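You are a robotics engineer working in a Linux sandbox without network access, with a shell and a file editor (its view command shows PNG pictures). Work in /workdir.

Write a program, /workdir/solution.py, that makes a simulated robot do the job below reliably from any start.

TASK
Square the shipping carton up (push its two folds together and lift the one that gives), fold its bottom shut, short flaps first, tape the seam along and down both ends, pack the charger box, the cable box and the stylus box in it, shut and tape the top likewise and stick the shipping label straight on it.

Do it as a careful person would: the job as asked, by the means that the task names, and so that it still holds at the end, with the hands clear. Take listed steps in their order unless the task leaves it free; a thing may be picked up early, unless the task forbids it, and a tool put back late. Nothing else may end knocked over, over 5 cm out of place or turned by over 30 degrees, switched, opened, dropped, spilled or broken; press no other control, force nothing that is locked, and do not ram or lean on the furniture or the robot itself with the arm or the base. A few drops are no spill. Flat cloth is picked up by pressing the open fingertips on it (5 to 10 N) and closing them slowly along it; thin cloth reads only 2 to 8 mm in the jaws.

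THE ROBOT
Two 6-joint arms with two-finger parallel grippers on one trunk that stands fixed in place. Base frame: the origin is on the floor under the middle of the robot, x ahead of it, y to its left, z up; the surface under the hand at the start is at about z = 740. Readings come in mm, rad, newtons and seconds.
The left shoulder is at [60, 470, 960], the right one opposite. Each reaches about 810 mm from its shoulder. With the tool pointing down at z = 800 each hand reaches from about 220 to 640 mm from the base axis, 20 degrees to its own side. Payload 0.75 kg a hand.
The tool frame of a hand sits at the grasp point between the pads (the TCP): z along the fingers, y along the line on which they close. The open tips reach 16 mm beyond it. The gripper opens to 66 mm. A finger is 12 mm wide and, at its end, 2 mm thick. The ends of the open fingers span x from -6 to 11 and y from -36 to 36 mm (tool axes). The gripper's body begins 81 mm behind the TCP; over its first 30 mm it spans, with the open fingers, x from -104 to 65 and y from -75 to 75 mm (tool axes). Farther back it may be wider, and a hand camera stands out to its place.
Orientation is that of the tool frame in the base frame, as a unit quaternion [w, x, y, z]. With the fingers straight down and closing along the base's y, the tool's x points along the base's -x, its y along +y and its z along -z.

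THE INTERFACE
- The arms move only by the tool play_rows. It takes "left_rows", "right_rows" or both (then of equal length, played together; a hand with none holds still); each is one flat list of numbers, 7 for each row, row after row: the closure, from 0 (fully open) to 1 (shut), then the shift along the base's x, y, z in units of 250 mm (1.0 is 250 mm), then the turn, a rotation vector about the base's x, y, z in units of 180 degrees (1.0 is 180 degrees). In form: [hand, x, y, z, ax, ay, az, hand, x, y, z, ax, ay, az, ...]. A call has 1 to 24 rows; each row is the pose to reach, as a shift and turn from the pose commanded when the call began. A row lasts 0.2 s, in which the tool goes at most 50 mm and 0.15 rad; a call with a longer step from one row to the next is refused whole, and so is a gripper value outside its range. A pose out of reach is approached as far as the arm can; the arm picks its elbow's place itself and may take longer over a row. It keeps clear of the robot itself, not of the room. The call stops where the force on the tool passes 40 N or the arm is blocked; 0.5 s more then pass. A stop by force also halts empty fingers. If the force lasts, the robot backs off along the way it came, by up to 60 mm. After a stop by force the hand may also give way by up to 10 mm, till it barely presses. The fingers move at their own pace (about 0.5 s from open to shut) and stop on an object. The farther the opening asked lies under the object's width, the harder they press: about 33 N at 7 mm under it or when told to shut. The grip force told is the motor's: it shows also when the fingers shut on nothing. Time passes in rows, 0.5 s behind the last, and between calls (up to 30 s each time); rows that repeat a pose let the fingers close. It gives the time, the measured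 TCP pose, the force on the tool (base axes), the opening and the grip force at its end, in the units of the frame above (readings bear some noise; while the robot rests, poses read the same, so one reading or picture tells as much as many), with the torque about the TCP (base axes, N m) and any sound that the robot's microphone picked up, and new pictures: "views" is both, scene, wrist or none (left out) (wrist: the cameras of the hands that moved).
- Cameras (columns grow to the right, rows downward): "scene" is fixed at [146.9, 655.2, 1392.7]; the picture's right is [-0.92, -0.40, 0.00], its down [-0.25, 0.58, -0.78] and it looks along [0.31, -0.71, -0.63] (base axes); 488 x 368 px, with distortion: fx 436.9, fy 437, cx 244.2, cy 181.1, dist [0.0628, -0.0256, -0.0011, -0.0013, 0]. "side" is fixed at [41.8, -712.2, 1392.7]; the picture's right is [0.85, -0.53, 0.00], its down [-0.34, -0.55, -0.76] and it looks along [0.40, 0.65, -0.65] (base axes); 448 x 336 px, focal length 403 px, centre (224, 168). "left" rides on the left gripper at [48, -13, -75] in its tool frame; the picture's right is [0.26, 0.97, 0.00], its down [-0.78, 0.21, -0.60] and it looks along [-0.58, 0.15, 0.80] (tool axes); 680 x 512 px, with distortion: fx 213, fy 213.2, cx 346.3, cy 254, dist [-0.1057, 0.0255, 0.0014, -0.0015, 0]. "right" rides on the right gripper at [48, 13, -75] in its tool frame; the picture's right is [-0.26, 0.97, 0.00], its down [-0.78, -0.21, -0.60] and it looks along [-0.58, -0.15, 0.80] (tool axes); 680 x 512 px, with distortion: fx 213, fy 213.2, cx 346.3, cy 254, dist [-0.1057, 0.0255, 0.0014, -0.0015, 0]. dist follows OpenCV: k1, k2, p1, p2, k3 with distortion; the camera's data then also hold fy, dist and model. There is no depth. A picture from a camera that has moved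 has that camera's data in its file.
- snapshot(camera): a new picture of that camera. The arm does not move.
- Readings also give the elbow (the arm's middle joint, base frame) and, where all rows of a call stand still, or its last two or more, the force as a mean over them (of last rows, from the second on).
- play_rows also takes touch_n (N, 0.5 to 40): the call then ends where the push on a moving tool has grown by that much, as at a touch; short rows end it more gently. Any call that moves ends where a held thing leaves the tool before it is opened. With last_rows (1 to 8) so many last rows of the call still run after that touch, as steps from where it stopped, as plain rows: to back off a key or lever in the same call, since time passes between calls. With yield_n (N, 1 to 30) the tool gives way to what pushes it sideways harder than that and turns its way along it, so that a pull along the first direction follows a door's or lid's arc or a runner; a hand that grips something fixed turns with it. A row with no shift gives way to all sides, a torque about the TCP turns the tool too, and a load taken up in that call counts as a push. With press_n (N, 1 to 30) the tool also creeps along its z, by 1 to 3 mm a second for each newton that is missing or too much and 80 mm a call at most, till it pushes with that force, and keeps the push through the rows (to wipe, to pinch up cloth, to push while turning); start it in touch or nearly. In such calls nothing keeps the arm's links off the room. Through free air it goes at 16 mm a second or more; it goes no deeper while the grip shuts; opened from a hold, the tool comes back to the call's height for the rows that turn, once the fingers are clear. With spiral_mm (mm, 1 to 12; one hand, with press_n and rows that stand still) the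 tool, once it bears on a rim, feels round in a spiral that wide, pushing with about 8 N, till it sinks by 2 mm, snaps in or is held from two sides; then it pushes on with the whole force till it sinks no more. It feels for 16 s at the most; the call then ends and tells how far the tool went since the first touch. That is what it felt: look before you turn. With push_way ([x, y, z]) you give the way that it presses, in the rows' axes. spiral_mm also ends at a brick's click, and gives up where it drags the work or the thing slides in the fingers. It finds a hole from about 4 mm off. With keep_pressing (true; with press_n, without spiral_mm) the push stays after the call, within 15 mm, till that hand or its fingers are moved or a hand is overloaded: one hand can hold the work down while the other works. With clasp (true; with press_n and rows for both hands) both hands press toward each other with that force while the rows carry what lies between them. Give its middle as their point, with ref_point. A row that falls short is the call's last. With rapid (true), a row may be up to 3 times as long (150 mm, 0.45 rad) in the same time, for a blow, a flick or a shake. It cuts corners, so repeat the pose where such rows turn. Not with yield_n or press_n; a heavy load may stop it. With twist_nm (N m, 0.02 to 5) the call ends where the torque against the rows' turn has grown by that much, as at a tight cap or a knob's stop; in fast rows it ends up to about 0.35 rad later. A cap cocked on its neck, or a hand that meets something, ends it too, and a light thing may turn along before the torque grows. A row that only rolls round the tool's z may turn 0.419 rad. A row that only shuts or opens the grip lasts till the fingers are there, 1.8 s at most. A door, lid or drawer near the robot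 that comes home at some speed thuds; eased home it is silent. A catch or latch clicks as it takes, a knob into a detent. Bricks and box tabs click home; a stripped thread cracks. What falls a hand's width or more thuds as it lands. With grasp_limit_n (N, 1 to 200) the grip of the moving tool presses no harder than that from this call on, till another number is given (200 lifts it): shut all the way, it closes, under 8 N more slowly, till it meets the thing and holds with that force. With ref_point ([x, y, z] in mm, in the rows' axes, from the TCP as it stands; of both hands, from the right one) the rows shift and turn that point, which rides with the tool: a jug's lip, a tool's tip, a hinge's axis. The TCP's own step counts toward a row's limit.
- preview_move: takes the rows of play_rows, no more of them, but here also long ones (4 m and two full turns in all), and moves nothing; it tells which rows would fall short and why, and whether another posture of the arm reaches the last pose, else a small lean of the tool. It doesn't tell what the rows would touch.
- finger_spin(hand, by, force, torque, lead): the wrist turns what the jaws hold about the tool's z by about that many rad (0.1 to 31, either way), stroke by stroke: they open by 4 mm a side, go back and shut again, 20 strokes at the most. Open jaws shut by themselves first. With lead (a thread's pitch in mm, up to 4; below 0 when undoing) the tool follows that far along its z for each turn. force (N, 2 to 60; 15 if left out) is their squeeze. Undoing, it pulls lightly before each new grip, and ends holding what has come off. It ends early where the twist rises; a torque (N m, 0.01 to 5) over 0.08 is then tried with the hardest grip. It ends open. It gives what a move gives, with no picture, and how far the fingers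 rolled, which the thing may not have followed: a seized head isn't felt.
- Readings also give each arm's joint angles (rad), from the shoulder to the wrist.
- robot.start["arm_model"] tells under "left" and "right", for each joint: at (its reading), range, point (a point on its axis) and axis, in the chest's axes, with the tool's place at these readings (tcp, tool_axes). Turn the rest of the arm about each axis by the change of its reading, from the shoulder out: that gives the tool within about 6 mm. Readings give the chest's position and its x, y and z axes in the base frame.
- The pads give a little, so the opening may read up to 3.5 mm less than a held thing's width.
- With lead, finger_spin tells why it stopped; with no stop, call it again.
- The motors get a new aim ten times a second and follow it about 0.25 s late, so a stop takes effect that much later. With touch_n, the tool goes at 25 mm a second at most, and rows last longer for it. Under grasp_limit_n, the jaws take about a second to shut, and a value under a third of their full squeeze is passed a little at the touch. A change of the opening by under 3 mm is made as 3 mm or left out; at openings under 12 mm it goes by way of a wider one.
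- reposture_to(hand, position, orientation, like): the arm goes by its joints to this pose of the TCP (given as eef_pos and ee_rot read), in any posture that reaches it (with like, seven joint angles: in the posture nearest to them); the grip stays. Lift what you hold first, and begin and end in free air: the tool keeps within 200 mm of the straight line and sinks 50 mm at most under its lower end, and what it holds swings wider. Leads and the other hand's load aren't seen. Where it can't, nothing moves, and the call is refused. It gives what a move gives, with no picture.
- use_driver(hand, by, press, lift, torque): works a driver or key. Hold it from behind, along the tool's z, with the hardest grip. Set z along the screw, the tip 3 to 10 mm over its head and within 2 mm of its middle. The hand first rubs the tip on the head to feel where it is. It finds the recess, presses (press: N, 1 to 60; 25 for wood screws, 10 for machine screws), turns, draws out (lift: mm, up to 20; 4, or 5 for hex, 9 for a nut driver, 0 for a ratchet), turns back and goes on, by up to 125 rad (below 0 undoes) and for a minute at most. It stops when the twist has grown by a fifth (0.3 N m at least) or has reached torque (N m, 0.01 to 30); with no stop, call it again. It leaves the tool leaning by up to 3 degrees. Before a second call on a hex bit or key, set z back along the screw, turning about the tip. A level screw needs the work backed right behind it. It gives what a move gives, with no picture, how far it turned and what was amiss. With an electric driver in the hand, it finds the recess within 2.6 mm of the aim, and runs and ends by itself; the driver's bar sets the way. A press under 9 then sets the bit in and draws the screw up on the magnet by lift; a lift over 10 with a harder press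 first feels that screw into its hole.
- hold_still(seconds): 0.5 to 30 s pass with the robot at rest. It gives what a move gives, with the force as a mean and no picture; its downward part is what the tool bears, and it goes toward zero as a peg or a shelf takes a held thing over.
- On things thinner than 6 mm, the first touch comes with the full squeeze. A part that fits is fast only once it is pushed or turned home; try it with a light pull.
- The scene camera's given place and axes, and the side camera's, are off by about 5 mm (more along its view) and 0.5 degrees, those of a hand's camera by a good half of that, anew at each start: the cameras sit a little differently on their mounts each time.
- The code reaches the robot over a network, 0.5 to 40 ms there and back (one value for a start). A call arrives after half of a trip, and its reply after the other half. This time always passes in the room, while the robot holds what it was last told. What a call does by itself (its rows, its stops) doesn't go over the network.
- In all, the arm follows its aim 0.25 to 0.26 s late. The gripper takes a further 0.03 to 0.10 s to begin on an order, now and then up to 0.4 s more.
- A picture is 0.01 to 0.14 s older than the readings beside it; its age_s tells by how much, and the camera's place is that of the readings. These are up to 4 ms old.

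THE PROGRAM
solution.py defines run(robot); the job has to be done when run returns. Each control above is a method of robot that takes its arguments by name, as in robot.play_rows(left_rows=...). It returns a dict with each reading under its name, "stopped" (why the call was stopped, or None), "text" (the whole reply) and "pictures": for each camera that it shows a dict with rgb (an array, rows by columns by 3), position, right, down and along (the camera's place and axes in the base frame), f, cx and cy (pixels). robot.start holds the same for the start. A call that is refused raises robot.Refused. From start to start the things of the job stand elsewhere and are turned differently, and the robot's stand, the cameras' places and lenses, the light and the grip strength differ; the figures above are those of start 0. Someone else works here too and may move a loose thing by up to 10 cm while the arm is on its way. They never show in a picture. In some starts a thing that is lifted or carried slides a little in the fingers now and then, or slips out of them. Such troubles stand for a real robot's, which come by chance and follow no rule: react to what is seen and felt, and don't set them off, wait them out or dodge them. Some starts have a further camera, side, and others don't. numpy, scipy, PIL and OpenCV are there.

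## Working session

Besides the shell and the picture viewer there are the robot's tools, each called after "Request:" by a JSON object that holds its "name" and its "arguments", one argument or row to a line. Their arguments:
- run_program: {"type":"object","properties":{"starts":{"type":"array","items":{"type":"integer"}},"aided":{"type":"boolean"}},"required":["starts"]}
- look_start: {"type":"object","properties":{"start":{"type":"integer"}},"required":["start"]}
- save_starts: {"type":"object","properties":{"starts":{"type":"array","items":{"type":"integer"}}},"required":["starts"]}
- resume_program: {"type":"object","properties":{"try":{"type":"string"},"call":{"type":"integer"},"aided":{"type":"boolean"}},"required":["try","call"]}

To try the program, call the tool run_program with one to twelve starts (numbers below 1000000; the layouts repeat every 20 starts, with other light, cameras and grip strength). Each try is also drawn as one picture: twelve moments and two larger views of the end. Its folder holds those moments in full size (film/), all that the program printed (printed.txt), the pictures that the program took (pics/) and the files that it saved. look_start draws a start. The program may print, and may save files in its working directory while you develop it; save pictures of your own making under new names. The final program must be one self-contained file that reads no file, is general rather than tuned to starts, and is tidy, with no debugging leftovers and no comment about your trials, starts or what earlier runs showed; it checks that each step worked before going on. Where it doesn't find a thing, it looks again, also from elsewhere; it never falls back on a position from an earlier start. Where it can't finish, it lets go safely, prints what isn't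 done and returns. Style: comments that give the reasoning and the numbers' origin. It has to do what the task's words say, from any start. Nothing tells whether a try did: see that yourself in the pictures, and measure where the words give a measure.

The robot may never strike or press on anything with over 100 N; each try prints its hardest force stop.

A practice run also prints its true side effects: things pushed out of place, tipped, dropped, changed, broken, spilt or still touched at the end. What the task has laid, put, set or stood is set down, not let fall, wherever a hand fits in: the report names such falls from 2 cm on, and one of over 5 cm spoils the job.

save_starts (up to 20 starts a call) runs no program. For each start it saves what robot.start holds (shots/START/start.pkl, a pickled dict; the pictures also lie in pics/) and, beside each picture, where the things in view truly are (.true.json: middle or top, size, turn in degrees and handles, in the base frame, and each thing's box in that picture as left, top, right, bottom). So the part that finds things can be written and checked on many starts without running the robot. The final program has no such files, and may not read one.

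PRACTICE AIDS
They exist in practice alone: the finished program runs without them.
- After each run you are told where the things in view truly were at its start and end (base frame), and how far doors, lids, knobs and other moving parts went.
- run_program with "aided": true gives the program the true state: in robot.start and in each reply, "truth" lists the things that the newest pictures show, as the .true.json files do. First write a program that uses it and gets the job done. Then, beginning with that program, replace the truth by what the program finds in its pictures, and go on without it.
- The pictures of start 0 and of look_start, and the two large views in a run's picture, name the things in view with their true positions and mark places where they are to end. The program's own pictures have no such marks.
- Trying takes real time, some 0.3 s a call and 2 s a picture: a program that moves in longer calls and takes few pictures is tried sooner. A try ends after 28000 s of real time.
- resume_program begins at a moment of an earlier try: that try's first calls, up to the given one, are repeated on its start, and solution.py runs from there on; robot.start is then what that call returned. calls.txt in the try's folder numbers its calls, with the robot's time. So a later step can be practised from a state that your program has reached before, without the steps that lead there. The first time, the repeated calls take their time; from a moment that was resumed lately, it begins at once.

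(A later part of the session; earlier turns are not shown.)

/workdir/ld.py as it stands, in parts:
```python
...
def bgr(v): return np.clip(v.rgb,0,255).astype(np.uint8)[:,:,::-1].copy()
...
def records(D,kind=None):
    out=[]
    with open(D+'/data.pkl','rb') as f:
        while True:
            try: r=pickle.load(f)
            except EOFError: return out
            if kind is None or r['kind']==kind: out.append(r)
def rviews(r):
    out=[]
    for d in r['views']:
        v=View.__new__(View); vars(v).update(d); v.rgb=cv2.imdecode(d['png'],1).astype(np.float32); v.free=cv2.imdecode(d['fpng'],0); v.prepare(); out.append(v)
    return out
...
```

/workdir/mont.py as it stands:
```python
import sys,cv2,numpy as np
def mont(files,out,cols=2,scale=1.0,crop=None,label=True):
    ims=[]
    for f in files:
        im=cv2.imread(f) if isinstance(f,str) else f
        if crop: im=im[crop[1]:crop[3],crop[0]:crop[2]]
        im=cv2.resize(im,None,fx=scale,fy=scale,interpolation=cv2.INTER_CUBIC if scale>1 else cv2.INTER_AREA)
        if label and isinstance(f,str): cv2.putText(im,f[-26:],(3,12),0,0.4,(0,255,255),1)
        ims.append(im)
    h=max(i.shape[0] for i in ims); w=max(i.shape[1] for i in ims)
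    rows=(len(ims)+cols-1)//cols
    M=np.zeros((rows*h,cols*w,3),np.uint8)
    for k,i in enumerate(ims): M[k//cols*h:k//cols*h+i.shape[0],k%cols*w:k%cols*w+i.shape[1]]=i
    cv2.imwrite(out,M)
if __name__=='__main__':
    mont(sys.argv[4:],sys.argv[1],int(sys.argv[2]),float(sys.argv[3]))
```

```bash
cd /workdir; for s in 2 5 10 7; do echo "=== $s"; sed -n '/== 4/,$p' runs/090_start$s/out.txt | grep -v -E "approach|share" | cut -c1-135 | sed 's/ b:.*//' | awk '/TROUBLE/{n++} n<1||/TROUBLE/{print}' | head -48; done
```

```text
=== 2
== 4 taping the bottom
#299 sight_gun err -0 -3 -0.2
#304 sight_gun err -2 -3 -0.2
#313 sight_hold lean 47.6 (48.4) handle [12. -0. 15.] roller err [-1. -2.  6.]
#318 sight_carton [ 381. -215.  866.] y5 err [ 3 -2  0  0  0  0] skew -2 (-2) [51 90 51 92] ([51 93 52 91])
#323 (0, 45, 25) roller [-3. -3. 29.] phi 24 lean -2 play -0 e [ 4. -1. -5.] C [ 378. -213.] 5 
#325 sight_hold lean 49.0 (49.3) handle [20. -1. 22.] roller err [-1. -0.  5.]
#325 ('steer', 0, 30, 25) roller [-6. -5. 13.] phi 23 lean -2 play -1 e [ 4.  0. -4.] C [ 378. -213.] 5 
#327 sight_hold lean 48.9 (49.3) handle [20. -1. 22.] roller err [-2. -3.  4.]
#327 ('steer', 0, 30, 25) roller [-4. -6. 28.] phi 24 lean -1 play -0 e [ 4. -1. -5.] C [ 378. -213.] 5 
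#329 sight_hold lean 49.0 (49.6) handle [20. -1. 22.] roller err [-2. -3.  5.]
#329 ('steer', 0, 30, 25) roller [-4. -5. 29.] phi 24 lean -1 play -0 e [ 4. -1. -4.] C [ 378. -213.] 5 
#331 sight_hold lean 49.0 (48.9) handle [20. -1. 22.] roller err [-1. -1.  4.]
#331 ('steer', 0, 30, 25) roller [-1. -4. 28.] phi 24 lean -0 play -1 e [ 4.  0. -4.] C [ 378. -213.] 5 
#332 (0, -4, 25) roller [ 4.  6. 12.] phi 28 lean 1 play 0 e [ 3. -3. 13.] C [ 378. -213.] 5 rip
#333 (-109, -4, 10) roller [  2. -72.  12.] phi 19 lean 0 play 6 e [ 1.  1. 11.] C [ 378. -213.] 5 rip, rip
#334 sight_hold lean 50.1 (50.2) handle [19.  2. 20.] roller err [-2. -2.  4.]
#335 (-115, -4, 10) roller [   5. -100.   11.] phi 14 lean 1 play 7 e [ 2.  1. 15.] C [ 378. -213.] 5 rip
#337 (-139, 4, 78) roller [  -1. -154.  -37.] phi 68 lean -1 play -2 e [ 2.  2. -5.] C [ 378. -213.] 5 
#339 sight_hold lean 49.4 (50.3) handle [22. -3. 23.] roller err [-1.  4.  7.]
#339 ('steer', -134, -4, 78) roller [   1. -159.  -61.] phi 64 lean -0 play -8 e [ 3.  1. -2.] C [ 378. -213.] 5 
#341 sight_hold lean 53.8 (50.0) handle [22. -2. 21.] roller err [-2.  7. -9.]
#341 ('steer', -134, -4, 78) roller [  -5. -141.  -15.] phi 75 lean -1 play -8 e [ 2. -0. -2.] C [ 378. -213.] 5 
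#343 sight_hold lean 50.3 (50.9) handle [22. -3. 23.] roller err [-1. -1.  7.]
#343 ('steer', -134, -4, 78) roller [   7. -138.  -15.] phi 76 lean 3 play -8 e [ 2. -0. -3.] C [ 378. -213.] 5 
#345 sight_hold lean 50.4 (50.8) handle [22. -3. 22.] roller err [-1.  1.  6.]
#345 ('steer', -134, -4, 78) roller [  -3. -139.  -10.] phi 76 lean -0 play -8 e [ 2. -1. -3.] C [ 378. -213.] 5 
#346 (-110, -1, 78) roller [  -9. -127.  -24.] phi 73 lean -1 play -11 e [ 3. -6. -1.] C [ 378. -213.] 5 rip
#347 (-110, -47, 78) roller [ -14. -127.  -72.] phi 72 lean -1 play -12 e [ 2. -4. -0.] C [ 379. -212.] 6 rip
#348 (-243, -45, 40) roller [ -23. -257.  -61.] phi 36 lean -3 play -11 e [ 2.  0. -5.] C [ 379. -212.] 6 snap
#349 (-223, 60, 20) roller [ -17. -240.   49.] phi 17 lean -2 play -10 e [ 3. -3. -4.] C [ 379. -212.] 6 
#356 sight_carton [ 383. -213.  866.] y5 err [ 3 -1  0  0  0  0] skew -2 (-2) [86 90 87 91] ([90 93 90 91])
#358 (153, 35, 0) roller [  9. 168.  20.] phi 4 lean 2 play -3 e [ 2. -1. -6.] C [ 379. -212.] 6 
#360 sight_hold lean 47.8 (48.6) handle [27. -2. 26.] roller err [-2. -2.  7.]
#360 ('steer', 145, -48, 0) roller [  8. 162. -66.] phi 4 lean 1 play -3 e [ 4.  1. -9.] C [ 379. -212.] 6 
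#362 sight_hold lean 46.8 (47.1) handle [27. -1. 27.] roller err [-2. -1.  4.]
#362 ('steer', 145, -48, 0) roller [  1. 144. -47.] phi 0 lean 0 play -2 e [ 4. -1. -6.] C [ 379. -212.] 6 
#367 (120, -39, 0, 3) roller [ -2. 127. -48.] phi 0 lean -0 play 1 e [ 1.  4. -7.] C [ 381. -212.] 6 
#368 sight_hold lean 46.5 (46.3) handle [27.  0. 27.] roller err [-1. -3.  3.]
#369 (120, -39, 0, 5) roller [ -1. 125. -46.] phi -0 lean 0 play 4 e [-0.  4. -5.] C [ 381. -212.] 6 
#370 sight_hold lean 46.1 (46.0) handle [27.  2. 28.] roller err [-1. -0.  3.]
#371 (120, -39, 0, 7) roller [ -5. 126. -45.] phi -1 lean -1 play 8 e [-1.  6. -4.] C [ 381. -212.] 6 rip
#372 sight_hold lean 47.1 (46.4) handle [28.  5. 28.] roller err [-2. -1. -2.]
#373 (120, -39, 0, 9) roller [ -7. 128. -44.] phi -1 lean -1 play 13 e [-2.  7. -4.] C [ 381. -212.] 6 
#374 sight_hold lean 46.2 (48.0) handle [31. 10. 27.] roller err [0. 1. 7.]
#375 (120, -21, 0, 10) roller [-17. 127. -27.] phi -2 lean -4 play 18 e [-3.  7. -5.] C [ 381. -212.] 6 
#376 sight_hold lean 53.2 (49.7) handle [35. 13. 22.] roller err [ -1.   5. -23.]
#377 (120, -3, 0, 13) roller [  2. 129. -15.] phi -3 lean -1 play 24 e [-4. 10. -9.] C [ 381. -212.] 6 
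=== 5
== 4 taping the bottom
#264 sight_gun err -12 -9 -0.3
#269 sight_gun err -13 -9 -0.5
#278 sight_hold lean 43.6 (44.1) handle [10. -1. 19.] roller err [ -2. -10.  -4.]
#283 sight_carton [ 384. -217.  866.] y9 err [ 0 -7  0  0  0 -1] skew -1 (-0) [53 91 50 95] ([52 95 52 95])
#288 (0, 45, 25) roller [ 1. -3. 37.] phi 25 lean -2 play -0 e [ 4. -1. -7.] C [ 384. -209.] 10 
#290 sight_hold lean 43.7 (45.1) handle [11. -0. 20.] roller err [-4. -7.  0.]
#290 ('steer', 0, 30, 25) roller [-2. -3. 20.] phi 24 lean -2 play -1 e [ 4.  1. -7.] C [ 384. -209.] 10 
#292 sight_hold lean 43.7 (44.0) handle [11. -0. 19.] roller err [-3. -6. -3.]
#292 ('steer', 0, 30, 25) roller [-3. -4. 28.] phi 24 lean -1 play -1 e [ 3.  0. -8.] C [ 384. -209.] 10 
#294 sight_hold lean 43.7 (44.7) handle [10. -1. 20.] roller err [-4. -7. -1.]
#294 ('steer', 0, 30, 25) roller [-5. -3. 28.] phi 24 lean -2 play -0 e [ 2.  0. -8.] C [ 384. -209.] 10 
#296 sight_hold lean 43.7 (44.9) handle [11. -1. 19.] roller err [-4. -7. -0.]
#296 ('steer', 0, 30, 25) roller [-4. -2. 31.] phi 25 lean -2 play -0 e [ 3.  1. -6.] C [ 384. -209.] 10 
#297 (0, -4, 25) roller [ 5.  7. 11.] phi 28 lean 1 play 0 e [ 1. -1. 12.] C [ 384. -209.] 10 rip
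#298 (-109, -4, 10) roller [  5. -90.  11.] phi 15 lean 1 play 3 e [-0. -1. 13.] C [ 384. -209.] 10 rip, rip
#299 sight_hold lean 44.7 (45.2) handle [10. -0. 19.] roller err [-2. -9. -2.]
#300 (-115, -4, 10) roller [   7. -104.   11.] phi 12 lean 1 play 3 e [-1.  1. 15.] C [ 384. -209.] 10 
#302 (-139, 4, 78) roller [  -1. -145.  -12.] phi 75 lean -1 play -0 e [ 1.  1. -3.] C [ 384. -209.] 10 
#304 sight_hold lean 45.2 (45.9) handle [12. -1. 19.] roller err [-6. -4. -5.]
#304 ('steer', -134, -4, 78) roller [  -1. -140.  -20.] phi 75 lean -1 play -0 e [ 1.  0. -3.] C [ 384. -209.] 10 
#306 sight_hold lean 45.4 (45.8) handle [11. -1. 20.] roller err [-6. -4. -5.]
#306 ('steer', -134, -4, 78) roller [   0. -137.   -7.] phi 78 lean -0 play -1 e [-0.  0. -4.] C [ 384. -209.] 10 
#308 sight_hold lean 45.4 (45.9) handle [11. -1. 19.] roller err [-6. -3. -6.]
#308 ('steer', -134, -4, 78) roller [   1. -137.   -5.] phi 78 lean -0 play -1 e [-0.  1. -4.] C [ 384. -209.] 10 
#309 (-111, 0, 78) roller [   8. -125.  -18.] phi 74 lean 1 play -4 e [ 1. -4. -3.] C [ 384. -209.] 10 rip
#310 (-111, -45, 78) roller [   6. -126.  -67.] phi 73 lean 0 play -5 e [ 2. -3. -2.] C [ 384. -209.] 10 rip
#311 (-243, -45, 40) roller [   2. -256.  -58.] phi 37 lean -0 play -4 e [ 1. -0. -6.] C [ 384. -209.] 10 snap
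#312 (-223, 60, 20) roller [   5. -238.   52.] phi 17 lean -0 play -4 e [ 3. -1. -6.] C [ 384. -209.] 10 
#319 sight_carton [ 384. -217.  866.] y9 err [ 0 -7  0  0  0 -1] skew -1 (-0) [87 90 86 95] ([91 96 91 95])
#321 (153, 35, 0) roller [  4. 147.  28.] phi -2 lean -0 play -2 e [ 2.  2. -6.] C [ 384. -209.] 10 
#323 sight_hold lean 44.1 (44.5) handle [11. -1. 19.] roller err [-1. -8. -1.]
#323 ('steer', 145, -48, 0) roller [  4. 138. -58.] phi -2 lean -0 play -2 e [  2.   1. -10.] C [ 384. -209.] 10 
#325 sight_hold lean 44.2 (44.4) handle [11. -1. 19.] roller err [-2. -9. -2.]
#325 ('steer', 145, -48, 0) roller [ -2. 143. -50.] phi -0 lean -1 play -2 e [  2.   1. -11.] C [ 384. -209.] 10 
#327 sight_hold lean 44.0 (44.2) handle [11. -1. 19.] roller err [-1. -6. -2.]
#327 ('steer', 145, -48, 0) roller [ -2. 140. -48.] phi -1 lean -1 play -3 e [  2.   1. -11.] C [ 384. -209.] 10 
#329 sight_hold lean 43.9 (44.3) handle [11. -1. 20.] roller err [-1. -7. -0.]
#329 ('steer', 145, -48, 0) roller [ -3. 142. -45.] phi -0 lean -1 play -2 e [ 2.  0. -8.] C [ 384. -209.] 10 
#337 (120, -36, 0, 3) roller [ -6. 125. -47.] phi 0 lean -1 play 0 e [-1.  4. -9.] C [ 386. -209.] 10 
#338 sight_hold lean 43.6 (44.4) handle [11. -1. 20.] roller err [-2. -9.  1.]
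#339 (120, -36, 0, 5) roller [ -7. 126. -44.] phi -1 lean -1 play 3 e [-3.  6. -7.] C [ 386. -209.] 10 
#340 sight_hold lean 43.1 (43.5) handle [11. -0. 20.] roller err [-1. -8. -0.]
#341 (120, -36, 0, 7) roller [ -8. 125. -43.] phi -1 lean -1 play 6 e [-4.  6. -6.] C [ 386. -209.] 10 rip
#342 sight_hold lean 42.5 (43.1) handle [12.  1. 21.] roller err [-0. -7.  1.]
#343 (120, -36, 0, 9) roller [-14. 126. -42.] phi -2 lean -2 play 9 e [-5.  9. -5.] C [ 386. -210.] 10 
#344 sight_hold lean 45.0 (44.0) handle [13.  2. 20.] roller err [-1. -7. -9.]
#345 (120, -18, 0, 10) roller [-11. 127. -32.] phi -3 lean -2 play 13 e [ -6.  12. -12.] C [ 385. -211.] 10 
=== 10
== 4 taping the bottom
#292 sight_gun err -168 -38 -179.4
#295 sight_gun err 7 -1 0.1
#299 sight_gun err -168 -38 -179.1
#303 sight_gun err 10 0 0.8
Trouble with taping the bottom: the tape gun does not lie still.
#303 TROUBLE Failed('the tape gun does not lie still') work_at:2406 tape:2146 take_gun:1991
#414 TROUBLE Failed('the tape gun is not in the hand') work_at:2406 tape:2149 up_left_end:2120 g:2557 sight_hold:1350
#557 TROUBLE Failed('the carton is not found') work_at:2406 tape:2156 g:2557 sight_carton:1324
#574 TROUBLE Failed('the carton is not found') work_at:2405 g:2557 sight_carton:1324
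=== 7
== 4 taping the bottom
#289 sight_gun err -177 -36 -179.3
#295 sight_gun err 5 2 0.4
#300 sight_gun err -176 -35 -179.4
#303 sight_gun err 5 1 0.2
Trouble with taping the bottom: the tape gun does not lie still.
#303 TROUBLE Failed('the tape gun does not lie still') work_at:2406 tape:2146 take_gun:1991
#333 TROUBLE Failed('the tape gun does not lie still') work_at:2406 tape:2146 take_gun:1991
#365 TROUBLE Failed('the tape gun does not lie still') work_at:2406 tape:2146 take_gun:1991
#398 TROUBLE Failed('the tape gun does not lie still') work_at:2406 tape:2146 take_gun:1991
```

```bash
cd /workdir && f() { sed -n '/== 4/,$p' runs/090_start$1/out.txt | grep -v -E "approach|share|steer|sight_hold" | cut -c1-125 | sed 's/ b:.*//' ; }; echo 2; f 2 | awk '/^#37[7-9]/{p=1} p' | head -22; echo 5; f 5 | awk '/^#345/{p=1} p' | head -24;  echo 10; f 10 | awk '/^#3[6-9]/{p=1} p' | head -16; echo 15; f 15 | grep -E "TROUBLE|gaps|STOP|SLID"; echo 4; f 4 | grep -E "==|TROUBLE|gaps|STOP|SLID"
```

```text
2
#377 (120, -3, 0, 13) roller [  2. 129. -15.] phi -3 lean -1 play 24 e [-4. 10. -9.] C [ 381. -212.] 6 
#379 (118, 26, 0, 2) roller [43.  9. 50.] phi -25 lean 8 play 1 e [ 3.  1. -7.] C [ 380. -213.] 5 rip, snap
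Trouble with taping the bottom: a move lies out of the arm's reach.
#380 TROUBLE Failed("a move lies out of the arm's reach") work_at:2406 tape:2149 up_left_end:2121 roll:2052 move:465 line:400
#380  l[ 310 -145  926] e[ 5 -5 28] F[-1  0 16] w0 r[ 373  -60 1199] e[ 3  1 -7] F[ 2  5 -6] w22 C [ 304 -217  866] y-84 t90 
#392 sight_gun err -0 -3 -0.1
#406 sight_carton [ 370. -205.  866.] y1 err [ 4 -1  0  0  0  0] skew -2 (-2) [90 90 90 90] ([90 93 90 91])
#413 sight_gun err 0 -3 -0.1
#415 sight_gun err -1 -2 -0.1
  #418 STOP stopped in row 15 (right hand): the held thing left the tool; the commanded pose is now the measured one
Trouble with taping the bottom: a move was stopped (stopped in row 15 (right hand): the held thing left the tool; the command
#418 TROUBLE Failed('a move was stopped (stopped in row 15 (right hand): the held thing left the tool; the commanded pose is 
#418  l[ 318  377 1111] e[ 0  0 -1] F[ 2 -1  2] w14 r[ 366 -612 1026] e[0 0 0] F[1 0 3] w0 C [ 289 -203  866] y-89 t90 wall 8
#428 sight_carton [ 370. -204.  866.] y1 err [3 0 0 0 0 0] skew -3 (-2) [90 90 90 90] ([90 93 90 91])
Trouble with taping the bottom: the tape gun is not found.
#485 TROUBLE Failed('the tape gun is not found') work_at:2406 tape:2146 take_gun:1981 g:2557 sight_gun:1341 seek:1248
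#485  l[ 316  376 1110] e[-1  0 -2] F[10 -5  7] w28 r[ 313 -379 1115] e[-3 -1  0] F[5 2 1] w50 C [ 289 -203  866] y-89 t90 wa
#494 sight_carton [ 370. -204.  866.] y1 err [3 0 0 0 0 0] skew -2 (-2) [90 90 90 90] ([90 93 90 91])
#535 sight_gun err -77 -77 39.4
Trouble with taping the bottom: the tape gun is not found.
#593 TROUBLE Failed('the tape gun is not found') work_at:2406 tape:2146 take_gun:1981 g:2557 sight_gun:1341 seek:1248
#593  l[ 316  376 1110] e[-1  1 -3] F[10 -5  7] w42 r[ 313 -380 1114] e[-3 -2 -1] F[4 0 0] w50 C [ 289 -203  866] y-89 t90 wa
5
#345 (120, -18, 0, 10) roller [-11. 127. -32.] phi -3 lean -2 play 13 e [ -6.  12. -12.] C [ 385. -211.] 10 
#347 (120, 0, 0, 13) roller [ -5. 129. -12.] phi -3 lean -1 play 17 e [ -8.  14. -10.] C [ 385. -211.] 10 
#349 (118, 29, 0, 2) roller [34. 52. 37.] phi -19 lean 6 play -0 e [  1.   3. -10.] C [ 385. -212.] 9 snap
#351 (102, -4, 0, 2) roller [ 5. 96. 11.] phi -1 lean 1 play -1 e [ 3. -3. 16.] C [ 385. -212.] 9 rip
#355 sight_carton [ 384. -219.  866.] y8 err [-1 -7  0  0  0 -1] skew -0 (-0) [90 90 90 90] ([91 96 91 95])
#357 (-109, -4, 10) roller [  2. -91.  11.] phi 13 lean 1 play 1 e [-1.  4. 15.] C [ 385. -212.] 9 rip
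#359 (-115, -4, 10) roller [   2. -102.   11.] phi 12 lean 1 play 1 e [-0.  2. 15.] C [ 385. -212.] 9 
#368 (-139, 4, 78) roller [  -5. -143.   -9.] phi 75 lean -2 play -1 e [ 2.  2. -3.] C [ 384. -212.] 9 
#375 (-112, 0, 78) roller [   5. -126.  -26.] phi 72 lean 1 play -5 e [ 1. -3. -3.] C [ 384. -212.] 9 
#376 (-112, -45, 78) roller [   7. -125.  -70.] phi 72 lean 1 play -5 e [ 2. -2. -2.] C [ 384. -212.] 9 
#377 (-243, -45, 40) roller [  -0. -259.  -61.] phi 35 lean -1 play -5 e [ 1.  1. -6.] C [ 384. -212.] 9 snap
#378 (-223, 60, 20) roller [   4. -241.   48.] phi 16 lean -0 play -5 e [ 3. -2. -8.] C [ 384. -212.] 9 
#389 sight_gun err -11 -9 -0.8
#401 sight_carton [ 383. -218.  866.] y8 err [-1 -6  0  0  0 -1] skew -0 (-0) [90 90 90 90] ([91 97 91 95])
   gaps [115 125 135 145]
#407 sight_gun err -12 -9 -0.8
#412 sight_gun err -14 -8 -0.7
#431 sight_carton [ 384. -218.  866.] y8 err [ 0 -6  0  0  0 -1] skew -1 (-0) [90 90 90 90] ([91 97 91 95])
#433 (153, 35, 0) roller [ -8. 134.  25.] phi -1 lean -2 play -1 e [-1.  1. -8.] C [ 381. -193.] 7 
#443 (119, -37, 0, 3) roller [-11. 127. -50.] phi 4 lean -1 play 5 e [-5.  6. -8.] C [ 383. -194.] 8 
#445 (119, -37, 0, 5) roller [-14. 126. -46.] phi 2 lean -1 play 8 e [-6.  8. -5.] C [ 383. -194.] 8 rip
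#447 (119, -37, 0, 7) roller [-17. 129. -47.] phi 3 lean -2 play 13 e [-7.  9. -5.] C [ 383. -195.] 7 
#449 (119, -19, 0, 8) roller [-15. 129. -35.] phi 2 lean -2 play 18 e [ -9.  11. -10.] C [ 382. -195.] 7 
#451 (119, -1, 0, 11) roller [-12. 128. -16.] phi 1 lean -2 play 22 e [-10.  13. -10.] C [ 382. -195.] 7 
10
#360 (-115, -4, 10) roller [   4. -108.   12.] phi 11 lean 2 play 2 e [-1.  2. 14.] C [ 371. -211.] 8 
#362 (-139, 4, 78) roller [  -2. -142.  -14.] phi 74 lean 0 play -1 e [ 1.  2. -2.] C [ 371. -211.] 8 
#371 (-112, -1, 78) roller [  15. -126.  -24.] phi 73 lean 4 play -5 e [ 2. -1. -2.] C [ 371. -211.] 8 
#372 (-112, -47, 78) roller [  15. -126.  -68.] phi 73 lean 5 play -5 e [ 1. -1. -0.] C [ 371. -211.] 8 rip
#373 (-243, -45, 40) roller [  12. -264.  -59.] phi 35 lean 4 play -6 e [ 1.  1. -5.] C [ 371. -211.] 8 snap
#374 (-223, 60, 20) roller [  14. -245.   53.] phi 16 lean 4 play -5 e [ 4. -1. -6.] C [ 371. -211.] 8 
#386 sight_carton [ 378. -209.  866.] y8 err [6 1 0 0 0 0] skew -2 (-2) [ 90 -76   9 -35] ([90 94 90 94])
#388 (153, 35, 0) roller [ 11. 145.  27.] phi -3 lean 3 play -4 e [ 1.  1. -9.] C [ 371. -211.] 8 
#398 (119, -38, 0, 3) roller [  1. 127. -46.] phi -1 lean -0 play -2 e [ 3.  4. -7.] C [ 374. -214.] 8 
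#400 (119, -38, 0, 5) roller [  1. 126. -43.] phi -2 lean 1 play 0 e [-1.  5. -5.] C [ 374. -214.] 8 
#402 (119, -38, 0, 7) roller [  0. 127. -43.] phi -2 lean 1 play 4 e [-2.  5. -4.] C [ 374. -214.] 8 
#404 (119, -38, 0, 9) roller [ -9. 126. -41.] phi -3 lean -0 play 7 e [-4.  9. -4.] C [ 374. -215.] 8 rip
#406 (119, -38, 0, 11) roller [-11. 127. -42.] phi -3 lean -1 play 11 e [-5.  9. -3.] C [ 373. -215.] 8 
#408 (119, -20, 0, 12) roller [-19. 127. -24.] phi -3 lean -3 play 16 e [-4.  9. -5.] C [ 373. -215.] 8 
#410 (119, -2, 0, 15) roller [-16. 129.  -8.] phi -5 lean -4 play 23 e [-4. 13. -6.] C [ 373. -215.] 8 
#413 (117, 27, 0, 2) roller [75. 64. 41.] phi -16 lean 15 play 6 e [ 2.  3. -7.] C [ 373. -215.] 7 
15
   gaps [125 135 145]
4
== 4 taping the bottom
   gaps []
== 5 turning it over
== 6 opening the top
  #479 SLID shipping carton [458.0, -197.0, 792.0] -81.0 -> [471.0, -185.0, 792.0] -77.0 since 478
== 7 packing
== 8 folding the top shut
  #654 STOP stopped in row 1 (right hand): the held thing left the tool; the commanded pose is now the measured one
  #671 STOP stopped in row 1 (right hand): the held thing left the tool; the commanded pose is now the measured one
== 9 taping the top
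  #798 SLID shipping carton [463.0, -212.0, 792.0] -84.0 -> [453.0, -233.0, 792.0] -91.0 since 797
  #815 SLID shipping carton [453.0, -234.0, 792.0] -91.0 -> [372.0, -431.0, 792.0] -124.0 since 814
  #816 SLID shipping carton [372.0, -431.0, 792.0] -124.0 -> [368.0, -484.0, 792.0] -130.0 since 815
  #837 SLID shipping carton [367.0, -499.0, 792.0] -134.0 -> [319.0, -626.0, 792.0] -170.0 since 836
  #838 SLID shipping carton [319.0, -626.0, 792.0] -170.0 -> [308.0, -637.0, 792.0] -175.0 since 837
  #847 STOP stopped in row 24 (right hand): the force on the tool passed its limit at 62 N (the readings are from after the s
#847 TROUBLE Failed('a move was stopped (stopped in row 24 (right hand): the force on the tool passed its limit at 62 N (the 
  #854 STOP stopped in row 6 (right hand): the held thing left the tool; the commanded pose is now the measured one
#872 TROUBLE Failed('the carton is not found') work_at:2405 g:2557 sight_carton:1324
  #877 STOP stopped in row 24 (right hand): the force on the tool passed its limit at 54 N (the readings are from after the s
#895 TROUBLE Failed('the carton is not found') work_at:2405 g:2557 sight_carton:1324
  #902 STOP stopped in row 24 (right hand): the force on the tool passed its limit at 49 N (the readings are from after the s
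#920 TROUBLE Failed('the carton is not found') work_at:2405 g:2557 sight_carton:1324
  #925 STOP stopped in row 24 (right hand): the force on the tool passed its limit at 56 N (the readings are from after the s
```

```bash
cd /workdir && f() { sed -n "/== $2/,\$p" runs/090_start$1/out.txt | grep -v -E "approach|share|steer|sight_hold" | cut -c1-125 | sed 's/ b:.*//' ; }; f 4 9 | head -42; echo; f 4 4 | grep -A12 "(153, 35"| head -12; echo; f 15 4 | awk '/153, 35/{p=1} p' | head -34
```

```text
== 9 taping the top
#714 sight_gun err 3 1 -0.5
#719 sight_gun err 3 1 -0.3
#733 sight_carton [ 391. -217.  792.] y9 err [2 2 0 0 0 0] skew 2 (3) [50 88 52 91] ([51 90 51 90])
#740 (0, 45, 25) roller [ 2. -3. 39.] phi 24 lean -0 play -1 e [ 2.  1. -6.] C [ 390. -219.] 8 
#749 (0, -4, 25) roller [ 8. 17. 12.] phi 29 lean 1 play 1 e [ 4.  3. 10.] C [ 390. -219.] 8 rip
#750 (-109, -4, 10) roller [  7. -83.  11.] phi 16 lean 1 play 3 e [-0.  3. 13.] C [ 390. -219.] 8 rip, rip
#752 (-115, -4, 10) roller [  11. -102.   12.] phi 12 lean 2 play 3 e [ 1.  6. 15.] C [ 390. -219.] 8 rip
#754 (-139, 4, 78) roller [  -3. -146.  -17.] phi 73 lean -1 play -1 e [-1.  2. -4.] C [ 390. -219.] 8 
#761 (-113, 0, 78) roller [   4. -125.  -15.] phi 75 lean 1 play -3 e [ 1. -5. -2.] C [ 390. -219.] 8 rip
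#762 (-113, -45, 78) roller [   7. -125.  -63.] phi 74 lean 1 play -4 e [ 1. -3. -1.] C [ 390. -219.] 8 rip, snap, rip
#763 (-243, -45, 40) roller [   0. -256.  -58.] phi 36 lean 0 play -4 e [-2.  1. -6.] C [ 390. -219.] 8 snap
#764 (-223, 60, 20) roller [  -0. -238.   50.] phi 17 lean -0 play -4 e [-0.  1. -7.] C [ 390. -219.] 8 
#776 sight_carton [ 391. -216.  792.] y9 err [1 3 0 0 0 0] skew 2 (3) [87 73 87 92] ([90 90 90 90])
#778 (153, 35, 0) roller [  1. 150.  26.] phi -1 lean -0 play -1 e [-1.  1. -7.] C [ 390. -219.] 8 
#792 (120, -37, 0, 3) roller [ -3. 126. -45.] phi -0 lean -1 play 1 e [-3.  5. -7.] C [ 390. -219.] 8 
#794 (120, -37, 0, 5) roller [ -6. 126. -42.] phi -1 lean -1 play 3 e [-5.  6. -4.] C [ 390. -219.] 8 
#796 (120, -37, 0, 7) roller [ -8. 126. -42.] phi -2 lean -1 play 6 e [-7.  8. -5.] C [ 387. -223.] 6 rip
  #798 SLID shipping carton [463.0, -212.0, 792.0] -84.0 -> [453.0, -233.0, 792.0] -91.0 since 797
#798 (120, -37, 0, 9) roller [-12. 126. -38.] phi -5 lean -0 play 6 e [-6. 10. -4.] C [ 376. -235.] -1 rip
#800 (120, -19, 0, 10) roller [-10. 125. -21.] phi -6 lean 0 play 6 e [-6. 10. -5.] C [ 376. -235.] -1 
#802 (120, -1, 0, 13) roller [ -7. 121.   3.] phi -7 lean 1 play 7 e [-7. 11. -0.] C [ 376. -236.] -1 rip
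#804 (118, 28, 0, 2) roller [23. 99. 28.] phi -10 lean 6 play -1 e [ -0.   2. -10.] C [ 376. -236.] -1 
#806 (102, -4, 0, 2) roller [ -5. 127.  -3.] phi 2 lean -1 play 1 e [-1.  2.  2.] C [ 376. -236.] -1 
#814 sight_carton [ 378. -232.  792.] y-1 err [2 4 0 0 0 1] skew 2 (2) [90 90 90 90] ([90 90 90 90])
  #815 SLID shipping carton [453.0, -234.0, 792.0] -91.0 -> [372.0, -431.0, 792.0] -124.0 since 814
  #816 SLID shipping carton [372.0, -431.0, 792.0] -124.0 -> [368.0, -484.0, 792.0] -130.0 since 815
#816 (-109, -4, 10) roller [  4. 137.  -9.] phi 12 lean -3 play 0 e [ 1.  3. -4.] C [ 307. -436.] -40 
#818 (-115, -4, 10) roller [  3. 138.  -8.] phi 12 lean -2 play 1 e [ 1.  3. -5.] C [ 308. -445.] -43 
#826 (-139, 4, 78) roller [ 25. 127.   7.] phi 77 lean -32 play 0 e [ 1.  3. -1.] C [ 309. -448.] -44 
#835 (-113, -5, 78) roller [-19. 159.  -7.] phi 77 lean -36 play 2 e [1. 1. 1.] C [ 309. -448.] -44 snap
#836 (-113, -51, 78) roller [-20. 172.  -4.] phi 89 lean -35 play 9 e [ 2.  3. 13.] C [ 309. -448.] -44 
  #837 SLID shipping carton [367.0, -499.0, 792.0] -134.0 -> [319.0, -626.0, 792.0] -170.0 since 836
#837 (-243, -45, 40) roller [-28. 184. -66.] phi 36 lean -26 play -3 e [-0.  1. -4.] C [ 302. -551.] -80 
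  #838 SLID shipping carton [319.0, -626.0, 792.0] -170.0 -> [308.0, -637.0, 792.0] -175.0 since 837
#838 (-283, -45, 40) roller [-13. 181. -65.] phi 33 lean -29 play -2 e [-0.  1. -3.] C [ 298. -561.] -84 
#839 (-323, -45, 40) roller [ 13. 182. -65.] phi 32 lean -30 play -2 e [ 0.  2. -3.] C [ 295. -566.] -87 
#840 (-223, 60, 20) roller [-82. 183.  40.] phi 25 lean -13 play -2 e [ 0. -1. -6.] C [ 294. -566.] -87 
  #847 STOP stopped in row 24 (right hand): the force on the tool passed its limit at 62 N (the readings are from after the s
Trouble with taping the top: a move was stopped (stopped in row 24 (right hand): the force on the tool passed its limit at 62
#847 TROUBLE Failed('a move was stopped (stopped in row 24 (right hand): the force on the tool passed its limit at 62 N (the 
#847  l[ 310  386 1110] e[0 0 0] F[2 1 2] w66 r[ 365 -612  863] e[0 1 0] F[ 6 -2  5] w22 C [ 291 -652  792] y179 t90 wall 87,

#344 (153, 35, 0) roller [  2. 145.  28.] phi -2 lean -0 play -3 e [ 0.  2. -8.] C [ 381. -211.] 7 
#358 (120, -36, 0, 3) roller [ -3. 127. -46.] phi 0 lean -1 play 0 e [-3.  4. -9.] C [ 382. -211.] 7 
#360 (120, -36, 0, 5) roller [ -2. 127. -44.] phi -0 lean -1 play 3 e [-4.  6. -7.] C [ 382. -211.] 8 rip
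#362 (120, -36, 0, 7) roller [ -5. 126. -44.] phi -1 lean -1 play 6 e [-5.  7. -7.] C [ 382. -211.] 8 
#364 (120, -18, 0, 8) roller [-10. 128. -26.] phi -1 lean -2 play 8 e [-7. 10. -7.] C [ 382. -212.] 7 rip
#366 (120, 0, 0, 9) roller [ -9. 127. -10.] phi -2 lean -2 play 11 e [-7. 10. -9.] C [ 382. -212.] 7 
#368 (118, 29, 0, 2) roller [15. 70. 31.] phi -14 lean 3 play -1 e [  0.   2. -10.] C [ 380. -214.] 6 rip
#370 (102, -4, 0, 2) roller [ 6. 96. 12.] phi -1 lean 0 play -1 e [ 2. -5. 15.] C [ 380. -214.] 6 
#374 sight_carton [ 382. -210.  866.] y7 err [2 4 0 0 0 1] skew -3 (-2) [90 90 90 90] ([90 93 90 94])
#376 (-109, -4, 10) roller [  2. -90.  11.] phi 14 lean 0 play 0 e [-2.  3. 14.] C [ 380. -214.] 6 rip, rip
#378 (-115, -4, 10) roller [  2. -99.  12.] phi 13 lean 0 play 1 e [-3.  2. 15.] C [ 380. -214.] 6 
#387 (-139, 4, 78) roller [  -6. -140.  -10.] phi 76 lean -3 play -1 e [-1.  2. -5.] C [ 379. -214.] 6 

#339 (153, 35, 0) roller [ -1. 148.  31.] phi -1 lean -0 play -2 e [ 1.  0. -4.] C [ 383. -208.] 9 
#353 (121, -39, 0, 3) roller [ -7. 127. -51.] phi 0 lean -1 play 1 e [-4.  3. -8.] C [ 384. -208.] 9 
#355 (121, -39, 0, 5) roller [-10. 128. -46.] phi -0 lean -1 play 3 e [-5.  4. -4.] C [ 384. -208.] 9 
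#357 (121, -39, 0, 7) roller [ -9. 126. -46.] phi -1 lean -0 play 6 e [-6.  6. -4.] C [ 384. -208.] 9 rip
#359 (121, -39, 0, 9) roller [-15. 128. -44.] phi -1 lean -1 play 9 e [-7.  8. -3.] C [ 384. -208.] 9 
#361 (121, -21, 0, 10) roller [-12. 126. -31.] phi -2 lean -1 play 11 e [-7. 10. -7.] C [ 384. -209.] 9 
#363 (121, -3, 0, 13) roller [ -8. 127. -12.] phi -3 lean -1 play 15 e [-9. 13. -8.] C [ 384. -209.] 9 
#365 (119, 26, 0, 2) roller [24. 68. 32.] phi -17 lean 6 play -0 e [  1.   2. -10.] C [ 374. -220.] 2 snap
#367 (103, -4, 0, 2) roller [ -0. 106.  11.] phi -1 lean 1 play -1 e [ 1. -3. 16.] C [ 374. -220.] 2 rip
#371 sight_carton [ 369. -222.  866.] y2 err [-5 -2  0  0  0  0] skew 2 (2) [90 90 90 90] ([90 93 90 94])
#373 (-109, -4, 10) roller [ -2. -92.  11.] phi 14 lean 0 play 1 e [-1.  2. 15.] C [ 374. -220.] 2 rip
#375 (-115, -4, 10) roller [   1. -106.   11.] phi 12 lean 1 play 1 e [-2.  1. 14.] C [ 374. -220.] 2 rip
#382 (-139, 4, 78) roller [  -8. -145.   -8.] phi 75 lean -2 play -1 e [-1.  1. -2.] C [ 374. -220.] 2 
#391 (-111, -1, 78) roller [  12. -126.  -20.] phi 74 lean 3 play -3 e [-0. -6. -0.] C [ 374. -220.] 2 rip
#392 (-111, -47, 78) roller [  11. -125.  -65.] phi 73 lean 3 play -3 e [ 1. -4.  2.] C [ 374. -220.] 2 rip
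#393 (-243, -45, 40) roller [   1. -259.  -58.] phi 36 lean 1 play -4 e [-0.  1. -4.] C [ 374. -220.] 2 snap
#394 (-223, 60, 20) roller [   4. -242.   51.] phi 16 lean 1 play -4 e [ 2. -2. -6.] C [ 374. -220.] 2 
#440 sight_gun err -91 -3 -115.9
#446 sight_carton [ 369. -221.  866.] y2 err [-5 -1  0  0  0  0] skew 2 (2) [90 90 90 90] ([90 93 90 94])
   gaps [125 135 145]
#489 sight_gun err -92 -3 -115.1
#528 sight_gun err -91 -3 -116.0
Trouble with taping the bottom: the tape gun is not in the hand.
#540  l[ 309  382 1111] e[-3  2 -2] F[4 0 0] w66 r[ 366 -519 1057] e[ 0  1 -1] F[ 7 -3  3] w0 C [ 297 -226  866] y-88 t90 wal
#550 sight_carton [ 369. -221.  866.] y2 err [-5 -1  0  0  0  0] skew 2 (2) [90 90 90 90] ([90 93 90 94])
#590 sight_gun err -91 -3 -115.9
#630 sight_gun err -92 -2 -116.2
Trouble with taping the bottom: the tape gun is not in the hand.
#640  l[ 310  380 1111] e[-2  1 -1] F[4 0 1] w66 r[ 367 -520 1058] e[ 1  0 -1] F[ 7 -5  2] w0 C [ 297 -226  866] y-88 t90 wal
#650 sight_carton [ 369. -221.  866.] y2 err [-5 -1  0  0  0  0] skew 2 (2) [90 90 90 90] ([90 93 90 94])
#690 sight_gun err -91 -3 -115.7
#728 sight_gun err -91 -3 -115.8
Trouble with taping the bottom: the tape gun is not in the hand.
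#745  l[ 309  381 1110] e[-2  2 -2] F[ 2 -1  1] w66 r[ 365 -518 1052] e[ 2  2 -2] F[-1  3  5] w0 C [ 297 -226  866] y-88 t90 
```

```bash
cd /workdir
cat src/50_see.py; sed -n 60,80p ld.py
```

```text
# ---------------------------------------------------------- finding the things

CELL = 3.0                                  # mm to a pixel of the plan views
# Mixtures of the tones that show the things' edges.
WHITER, BLUER, REDDER, CARD = (0.7, 0.5, 0), (0, 1, 0), (0, 0, -1.5), (1, 0.5, 1.67)
WHOLE_TABLE = (100, 960, -900, 620)


def plan_view(views, colour, height, region):
    """How much each place at this height has the colour, from -1 to 1, by all views; 0 where none sees it."""
    x, y = np.meshgrid(np.arange(*region[:2], CELL), np.arange(*region[2:], CELL))
    points = np.dstack([x, y, np.full(x.shape, TABLE + height)])
    total, weights = 0, 1e-5
    for view in views:
        pixels, sight = view.project(points), view.camera[:3, 3] - points
        # Near and steep views count most.
        weight = view.sees(pixels, points) * np.maximum(sight[..., 2], 0) / (sight ** 2).sum(2)
        total, weights = total + weight * (2 * view.like(colour, pixels) - 1), weights + weight
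    return np.float32(total / weights)


def oblong(length, width, x0=0, y0=0):
    """A shape tells how far each point lies outside it."""
    return lambda x, y: np.maximum(np.abs(x - x0) - length / 2, np.abs(y - y0) - width / 2)


def match(views, colour, height, region, shape, size, yaws, ground=None):
    """The poses at which a shape of this colour, with a rim of another colour or of the ground's, fits best."""
    plan = plan_view(views, colour, height, region)
    rest = plan_view(views, ground, height, region) if ground else -plan
    x, y = np.meshgrid(*[CELL * np.arange(-(size // CELL), size // CELL + 1)] * 2)
    scores = []
    for yaw in np.radians(yaws):
        out = shape(np.cos(yaw) * x + np.sin(yaw) * y, np.cos(yaw) * y - np.sin(yaw) * x)
        scores.append(sum(cv2.filter2D(image, -1, np.float32(part / part.sum() / 2), borderType=cv2.BORDER_CONSTANT)
                          for image, part in ((plan, out < 0), (rest, (out > 0) & (out < 15)))))
    best, which = np.max(scores, 0), np.argmax(scores, 0)
    peaks = np.argwhere((best == ndimage.maximum_filter(best, 25)) & (best > max(best.max() - 0.25, 0.1)))
    return [flat_pose(region[0] + CELL * i, region[2] + CELL * j, yaws[which[j, i]], TABLE + height)
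            for j, i in sorted(peaks, key=lambda p: -best[tuple(p)])[:3]]


def surest(fits):
    """Of (thing, share) pairs the one with the greatest share."""
    return max(fits, key=lambda fit: fit[1], default=(None, 0))


def fit_edges(views, images, outline, start, spread, reaches, signed=True, noise=0.7):
    """Fit a model's numbers to the edges in the views. outline(numbers, view) gives points and tangents, and spread
    how far off each number may be. Gives the numbers, and the share of the visible edges that they explain."""
    numbers = start = np.asarray(start, float)
    steps = np.diag(np.asarray(spread, float))
    for reach in reaches:
        slopes_, misfits, scales, count = [np.zeros((0, len(start)))], [np.zeros(0)], [np.zeros(0)], 0
        for view, image in zip(views, images):
            points, tangents, shown = outline(numbers, view)
            if not shown.any():
                continue
            points, tangents = points[shown], tangents[shown]
            # Reach and misfit are in mm at the thing, since the cameras' own errors are.
            size = np.median(np.linalg.norm(points - view.camera[:3, 3], axis=1)) / view.focal[0]
            pixels, normals, good, seen = view.edges(image, points, tangents, max(reach / size, 2), signed=signed)
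            here, weight = view.project(points), size / (noise + 0.5 * size)
            there = np.array([view.project(outline(numbers + 0.01 * step, view)[0][shown]) for step in steps])
            slopes_.append(weight * ((there - here) * normals).sum(2).T[good] / 0.01)
            misfits.append(weight * ((pixels - here) * normals).sum(1)[good])
            scales.append(np.full(good.sum(), max(0.4 * reach * weight / size, 1)))
            count += seen.sum()
        slope, misfit, prior = np.vstack(slopes_), np.concatenate(misfits), (start - numbers) / spread
        d = np.zeros(len(start))
        for _ in range(8):
            weighted = slope.T / (1 + ((misfit - slope @ d) / np.concatenate(scales)) ** 2)
            d = np.linalg.solve(weighted @ slope + 4 * np.eye(len(d)), weighted @ misfit + 4 * prior)
        numbers = numbers + d * spread
    return numbers, (np.abs(misfit - slope @ d) < 1.5).sum() / (count + 5)


def fit_lying(views, tone, frame, edges, reaches=(8, 5, 3)):
    """Fit the place and turn of a thing on the table. edges(eye) gives its outline as seen from there, in its frame."""
    outlines = {view: edge_points(edges(at(inv(frame), view.camera[:3, 3])), 8) for view in views}

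    def placed(d):
        return frame @ flat_pose(*d, 0)

    def outline(d, view):
        points, tangents = outlines[view]
        return at(placed(d), points), tangents @ placed(d)[:3, :3].T, np.ones(len(points), bool)

    d, share = fit_edges(views, [view.tones @ np.float32(tone) for view in views], outline, (0, 0, 0), (8, 8, 6), reaches)
    return placed(d), share


def loop(corners):
    return list(zip(corners, np.roll(corners, -1, 0)))


def silhouette(size, eye):
    """The edges round a box at the origin as seen from the eye, the box to their left."""
    edges = set()
    for k, s in itertools.product(range(3), (-1, 1)):
        if s * eye[k] > size[k] / 2:
            face = [tuple(np.roll((s, u, s * v), k)) for u, v in ((1, 1), (-1, 1), (-1, -1), (1, -1))]
            edges |= set(zip(face, face[1:] + face[:1]))
    return [np.multiply(edge, size) / 2 for edge in sorted(edges) if edge[::-1] not in edges]


def around(frame, reach):
    return frame[0, 3] - reach, frame[0, 3] + reach, frame[1, 3] - reach, frame[1, 3] + reach


def shade(job, views, *ignore):
    for view in views:
        view.shade(job.rig.blocks(("table", "unknown") + ignore))


def find_table(job, views):
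    """The table's front and left edges: up to them the wood outweighs all else."""
    x0, _, y0, _ = WHOLE_TABLE
    wood = plan_view(views, "brown", 0, WHOLE_TABLE) - 0.1

    def cells(start, a, b):
        return slice(int((a - start) / CELL), int((b - start) / CELL))

    job.front = 450 - CELL * np.argmax(np.cumsum(wood[cells(y0, -600, 200), cells(x0, x0, 450)].mean(0)[::-1]))
    job.left_edge = CELL * np.argmax(np.cumsum(wood[cells(y0, 0, 620), cells(x0, job.front, job.front + 450)].mean(1)))


def spot_leaflet(job, views):
    """Its white face rises from the wood along a 420 mm line, and leans back by 20 degrees."""
    face = [(0, -210, 0), (96, -210, 265), (96, 210, 265), (0, 210, 0)]
    feet = match(views, "white", 0, (job.front + 250, 960, -700, 300),
                 lambda x, y: oblong(24, 420, 12)(x, y) + 99 * (x > 24), 240, range(-40, 41, 2))
    for foot in feet[:1]:
        job.put_leaflet(fit_lying(views, WHITER, foot, lambda eye: loop(face), (15, 8, 4))[0] @ shift(96, 0, 0) @ turn(EZ, 90))
    return bool(feet)


def label_edges(eye):
    return loop([(u * LABEL[0] / 2, v * LABEL[1] / 2, 0) for u, v in ((1, 1), (-1, 1), (-1, -1), (1, -1))])


def spot_label(job, views, region):
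    """A white oblong on the feeder, which is 75 mm high, dark, and lies under all of it but one end."""
    shade(job, views, "label", "feeder")
    label, share = surest(fit_lying(views, WHITER, frame, label_edges)
                          for frame in match(views, "white", 75, region, oblong(*LABEL), 90, range(-90, 90, 4)))
    print('   label share %.2f' % share)
    if share < 0.35:
        return False
    dark = plan_view(views, "black", 75, around(label, 120))
    ends = [at(label, [(s * 70, y, 0) for y in range(-45, 46, 10)])[:, :2] - label[:2, 3] for s in (1, -1)]
    ahead, back = (dark[tuple(((end + 120) / CELL).astype(int).T[::-1])].mean() for end in ends)
    job.put_label(label @ turn(EZ, 180 * (back > ahead)))
    return True


def spot_gun(job, views, region):
    """The lying gun, by its red parts: the handle and the hub."""
    middle = vec(-90.5, -17.5, 0)
    hub = loop([(38 + 37 * np.cos(a), 10 + 37 * np.sin(a), 26) for a in np.radians(range(0, 360, 20))])

    def shape(x, y):
        return np.minimum(oblong(125, 23, *middle[:2])(x, y), np.hypot(x - 38, y - 10) - 37)

    def edges(eye):
        return [edge + middle for edge in silhouette((125, 21, 28), eye - middle)] + hub

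    shade(job, views, "gun")
    gun, share = surest(fit_lying(views, REDDER, moved(frame, -19 * EZ), edges)
                        for frame in match(views, "red", 48, region, shape, 170, range(0, 360, 4)))
    print('   gun share %.2f' % share)
    if share > 0.35:
        job.put_gun(gun)
    return share > 0.35


BOX_COLOURS = {"stylus box": "black", "cable box": "blue", "charger box": "white"}


def spot_box(job, views, region, box, sizes):
    """The box on the table in this region, lying in one of the ways that the sizes tell."""
    def fits(size):
        for frame in match(views, BOX_COLOURS[box.name], size[2], region, oblong(*size[:2]), size[0] / 2 + 24,
                           range(0, 180, 4), "brown"):
            frame, share = fit_lying(views, BLUER, moved(frame, -size[2] / 2 * EZ), lambda eye: silhouette(size, eye))
            yield (frame, size), share

    shade(job, views, box.name)
    found, share = surest(fit for size in sizes for fit in fits(size))
    print('   %s share %.2f' % (box.name, share))
    if share < 0.25:
        return False
    frame, box.size = found
    job.put(box, frame if box.frame is None or frame[:3, 0] @ box.frame[:3, 0] > 0 else frame @ turn(EZ, 180))
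    return True
    R=_R(); R.truth=r['truth']; R.n=r['n']; R.start=pickle.load(open('/workdir/shots/0/start.pkl','rb'))
    g=Rig(R); RIG[:]=[g]; g.things=dict(r['things']); g.fixed=r['fixed']
    for h in HANDS: vars(g.arms[h]).update(r['arms'][h])
    return restore(g,r)
def survey_dir(s): return sorted(glob.glob('/workdir/runs/07[789]_start%d'%s))[-1]
def drift(D):
    "calibrated frame <- true frame"
    r=next(iter(records(D,'survey'))); t=r['truth']['shipping carton']; F=flat_pose(*t['centre'][:2],t['yaw'])@turn(EZ,90)@shift(0,-74,0)
    return r['job']['flat']@inv(F)
def overlay(v,segs,img=None,size=300,colour=(0,255,0),pad=12,n=12):
    "crop round the segments, with dots on them"
    P=edge_points(segs,n)[0]; px=v.project(P); ok=px[:,0]>-500
    if ok.sum()<3: return np.zeros((size,size,3),np.uint8)
    px=px[ok]; H,W=v.rgb.shape[:2]; lo=np.maximum(px.min(0),0); hi=np.minimum(px.max(0),(W,H)); c=(lo+hi)/2; r=max((hi-lo).max()/2+pad,10); k=size/2/r
    im=cv2.warpAffine(bgr(v) if img is None else img,np.array([[k,0,size/2-k*c[0]],[0,k,size/2-k*c[1]]]),(size,size),flags=cv2.INTER_LINEAR)
    for p in (px-c)*k+size/2: cv2.circle(im,(int(round(p[0])),int(round(p[1]))),1,colour,-1)
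    return im
def tile(ims,cols,f='v/a.png'):
    ims=list(ims)+[np.zeros_like(ims[0])]*(-len(ims)%cols); cv2.imwrite(f,np.vstack([np.hstack(ims[i:i+cols]) for i in range(0,len(ims),cols)]))
```

```bash
cd /workdir && cat > /tmp/t5.py <<'E'
import sys; sys.path.insert(0,'/workdir')
from ld import *
ims=[]
for D,n,k in (('runs/090_start7',289,0),('runs/090_start15',440,0),('runs/090_start2',485,0),('runs/090_start2',485,2)):
    r=[r for r in records(D,'sight_gun') if r['n']==n][0]; v=rviews(r); print(D,len(v),r['truth']['red tape gun'])
    ims.append(cv2.resize(bgr(v[k]),(600,450)))
cv2.imwrite('/tmp/a.png',np.vstack([np.hstack(ims[:2]),np.hstack(ims[2:])]))
E
python3 /tmp/t5.py
```

```text
runs/090_start7 1 {'name': 'red tape gun', 'centre': [422.0, -658.0, 769.0], 'size': [307.0, 125.0, 58.0], 'yaw': -8.0, 'tilt': 0, 'foot_top_z': [740.0, 798.0], 'handles': [[327.0, -662.0, 769.0]], 'n': 289}
runs/090_start15 17 {'name': 'red tape gun', 'centre': [192.0, -666.0, 767.0], 'size': [307.0, 125.0, 58.0], 'yaw': -170.0, 'tilt': 176, 'foot_top_z': [727.0, 808.0], 'handles': [[287.0, -667.0, 761.0]], 'n': 412}
runs/090_start2 25 {'name': 'red tape gun', 'centre': [316.0, -553.0, 799.0], 'size': [307.0, 125.0, 58.0], 'yaw': 11.0, 'tilt': 156, 'foot_top_z': [707.0, 892.0], 'handles': [[228.0, -553.0, 834.0]], 'n': 485}
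runs/090_start2 25 {'name': 'red tape gun', 'centre': [316.0, -553.0, 799.0], 'size': [307.0, 125.0, 58.0], 'yaw': 11.0, 'tilt': 156, 'foot_top_z': [707.0, 892.0], 'handles': [[228.0, -553.0, 834.0]], 'n': 485}
```

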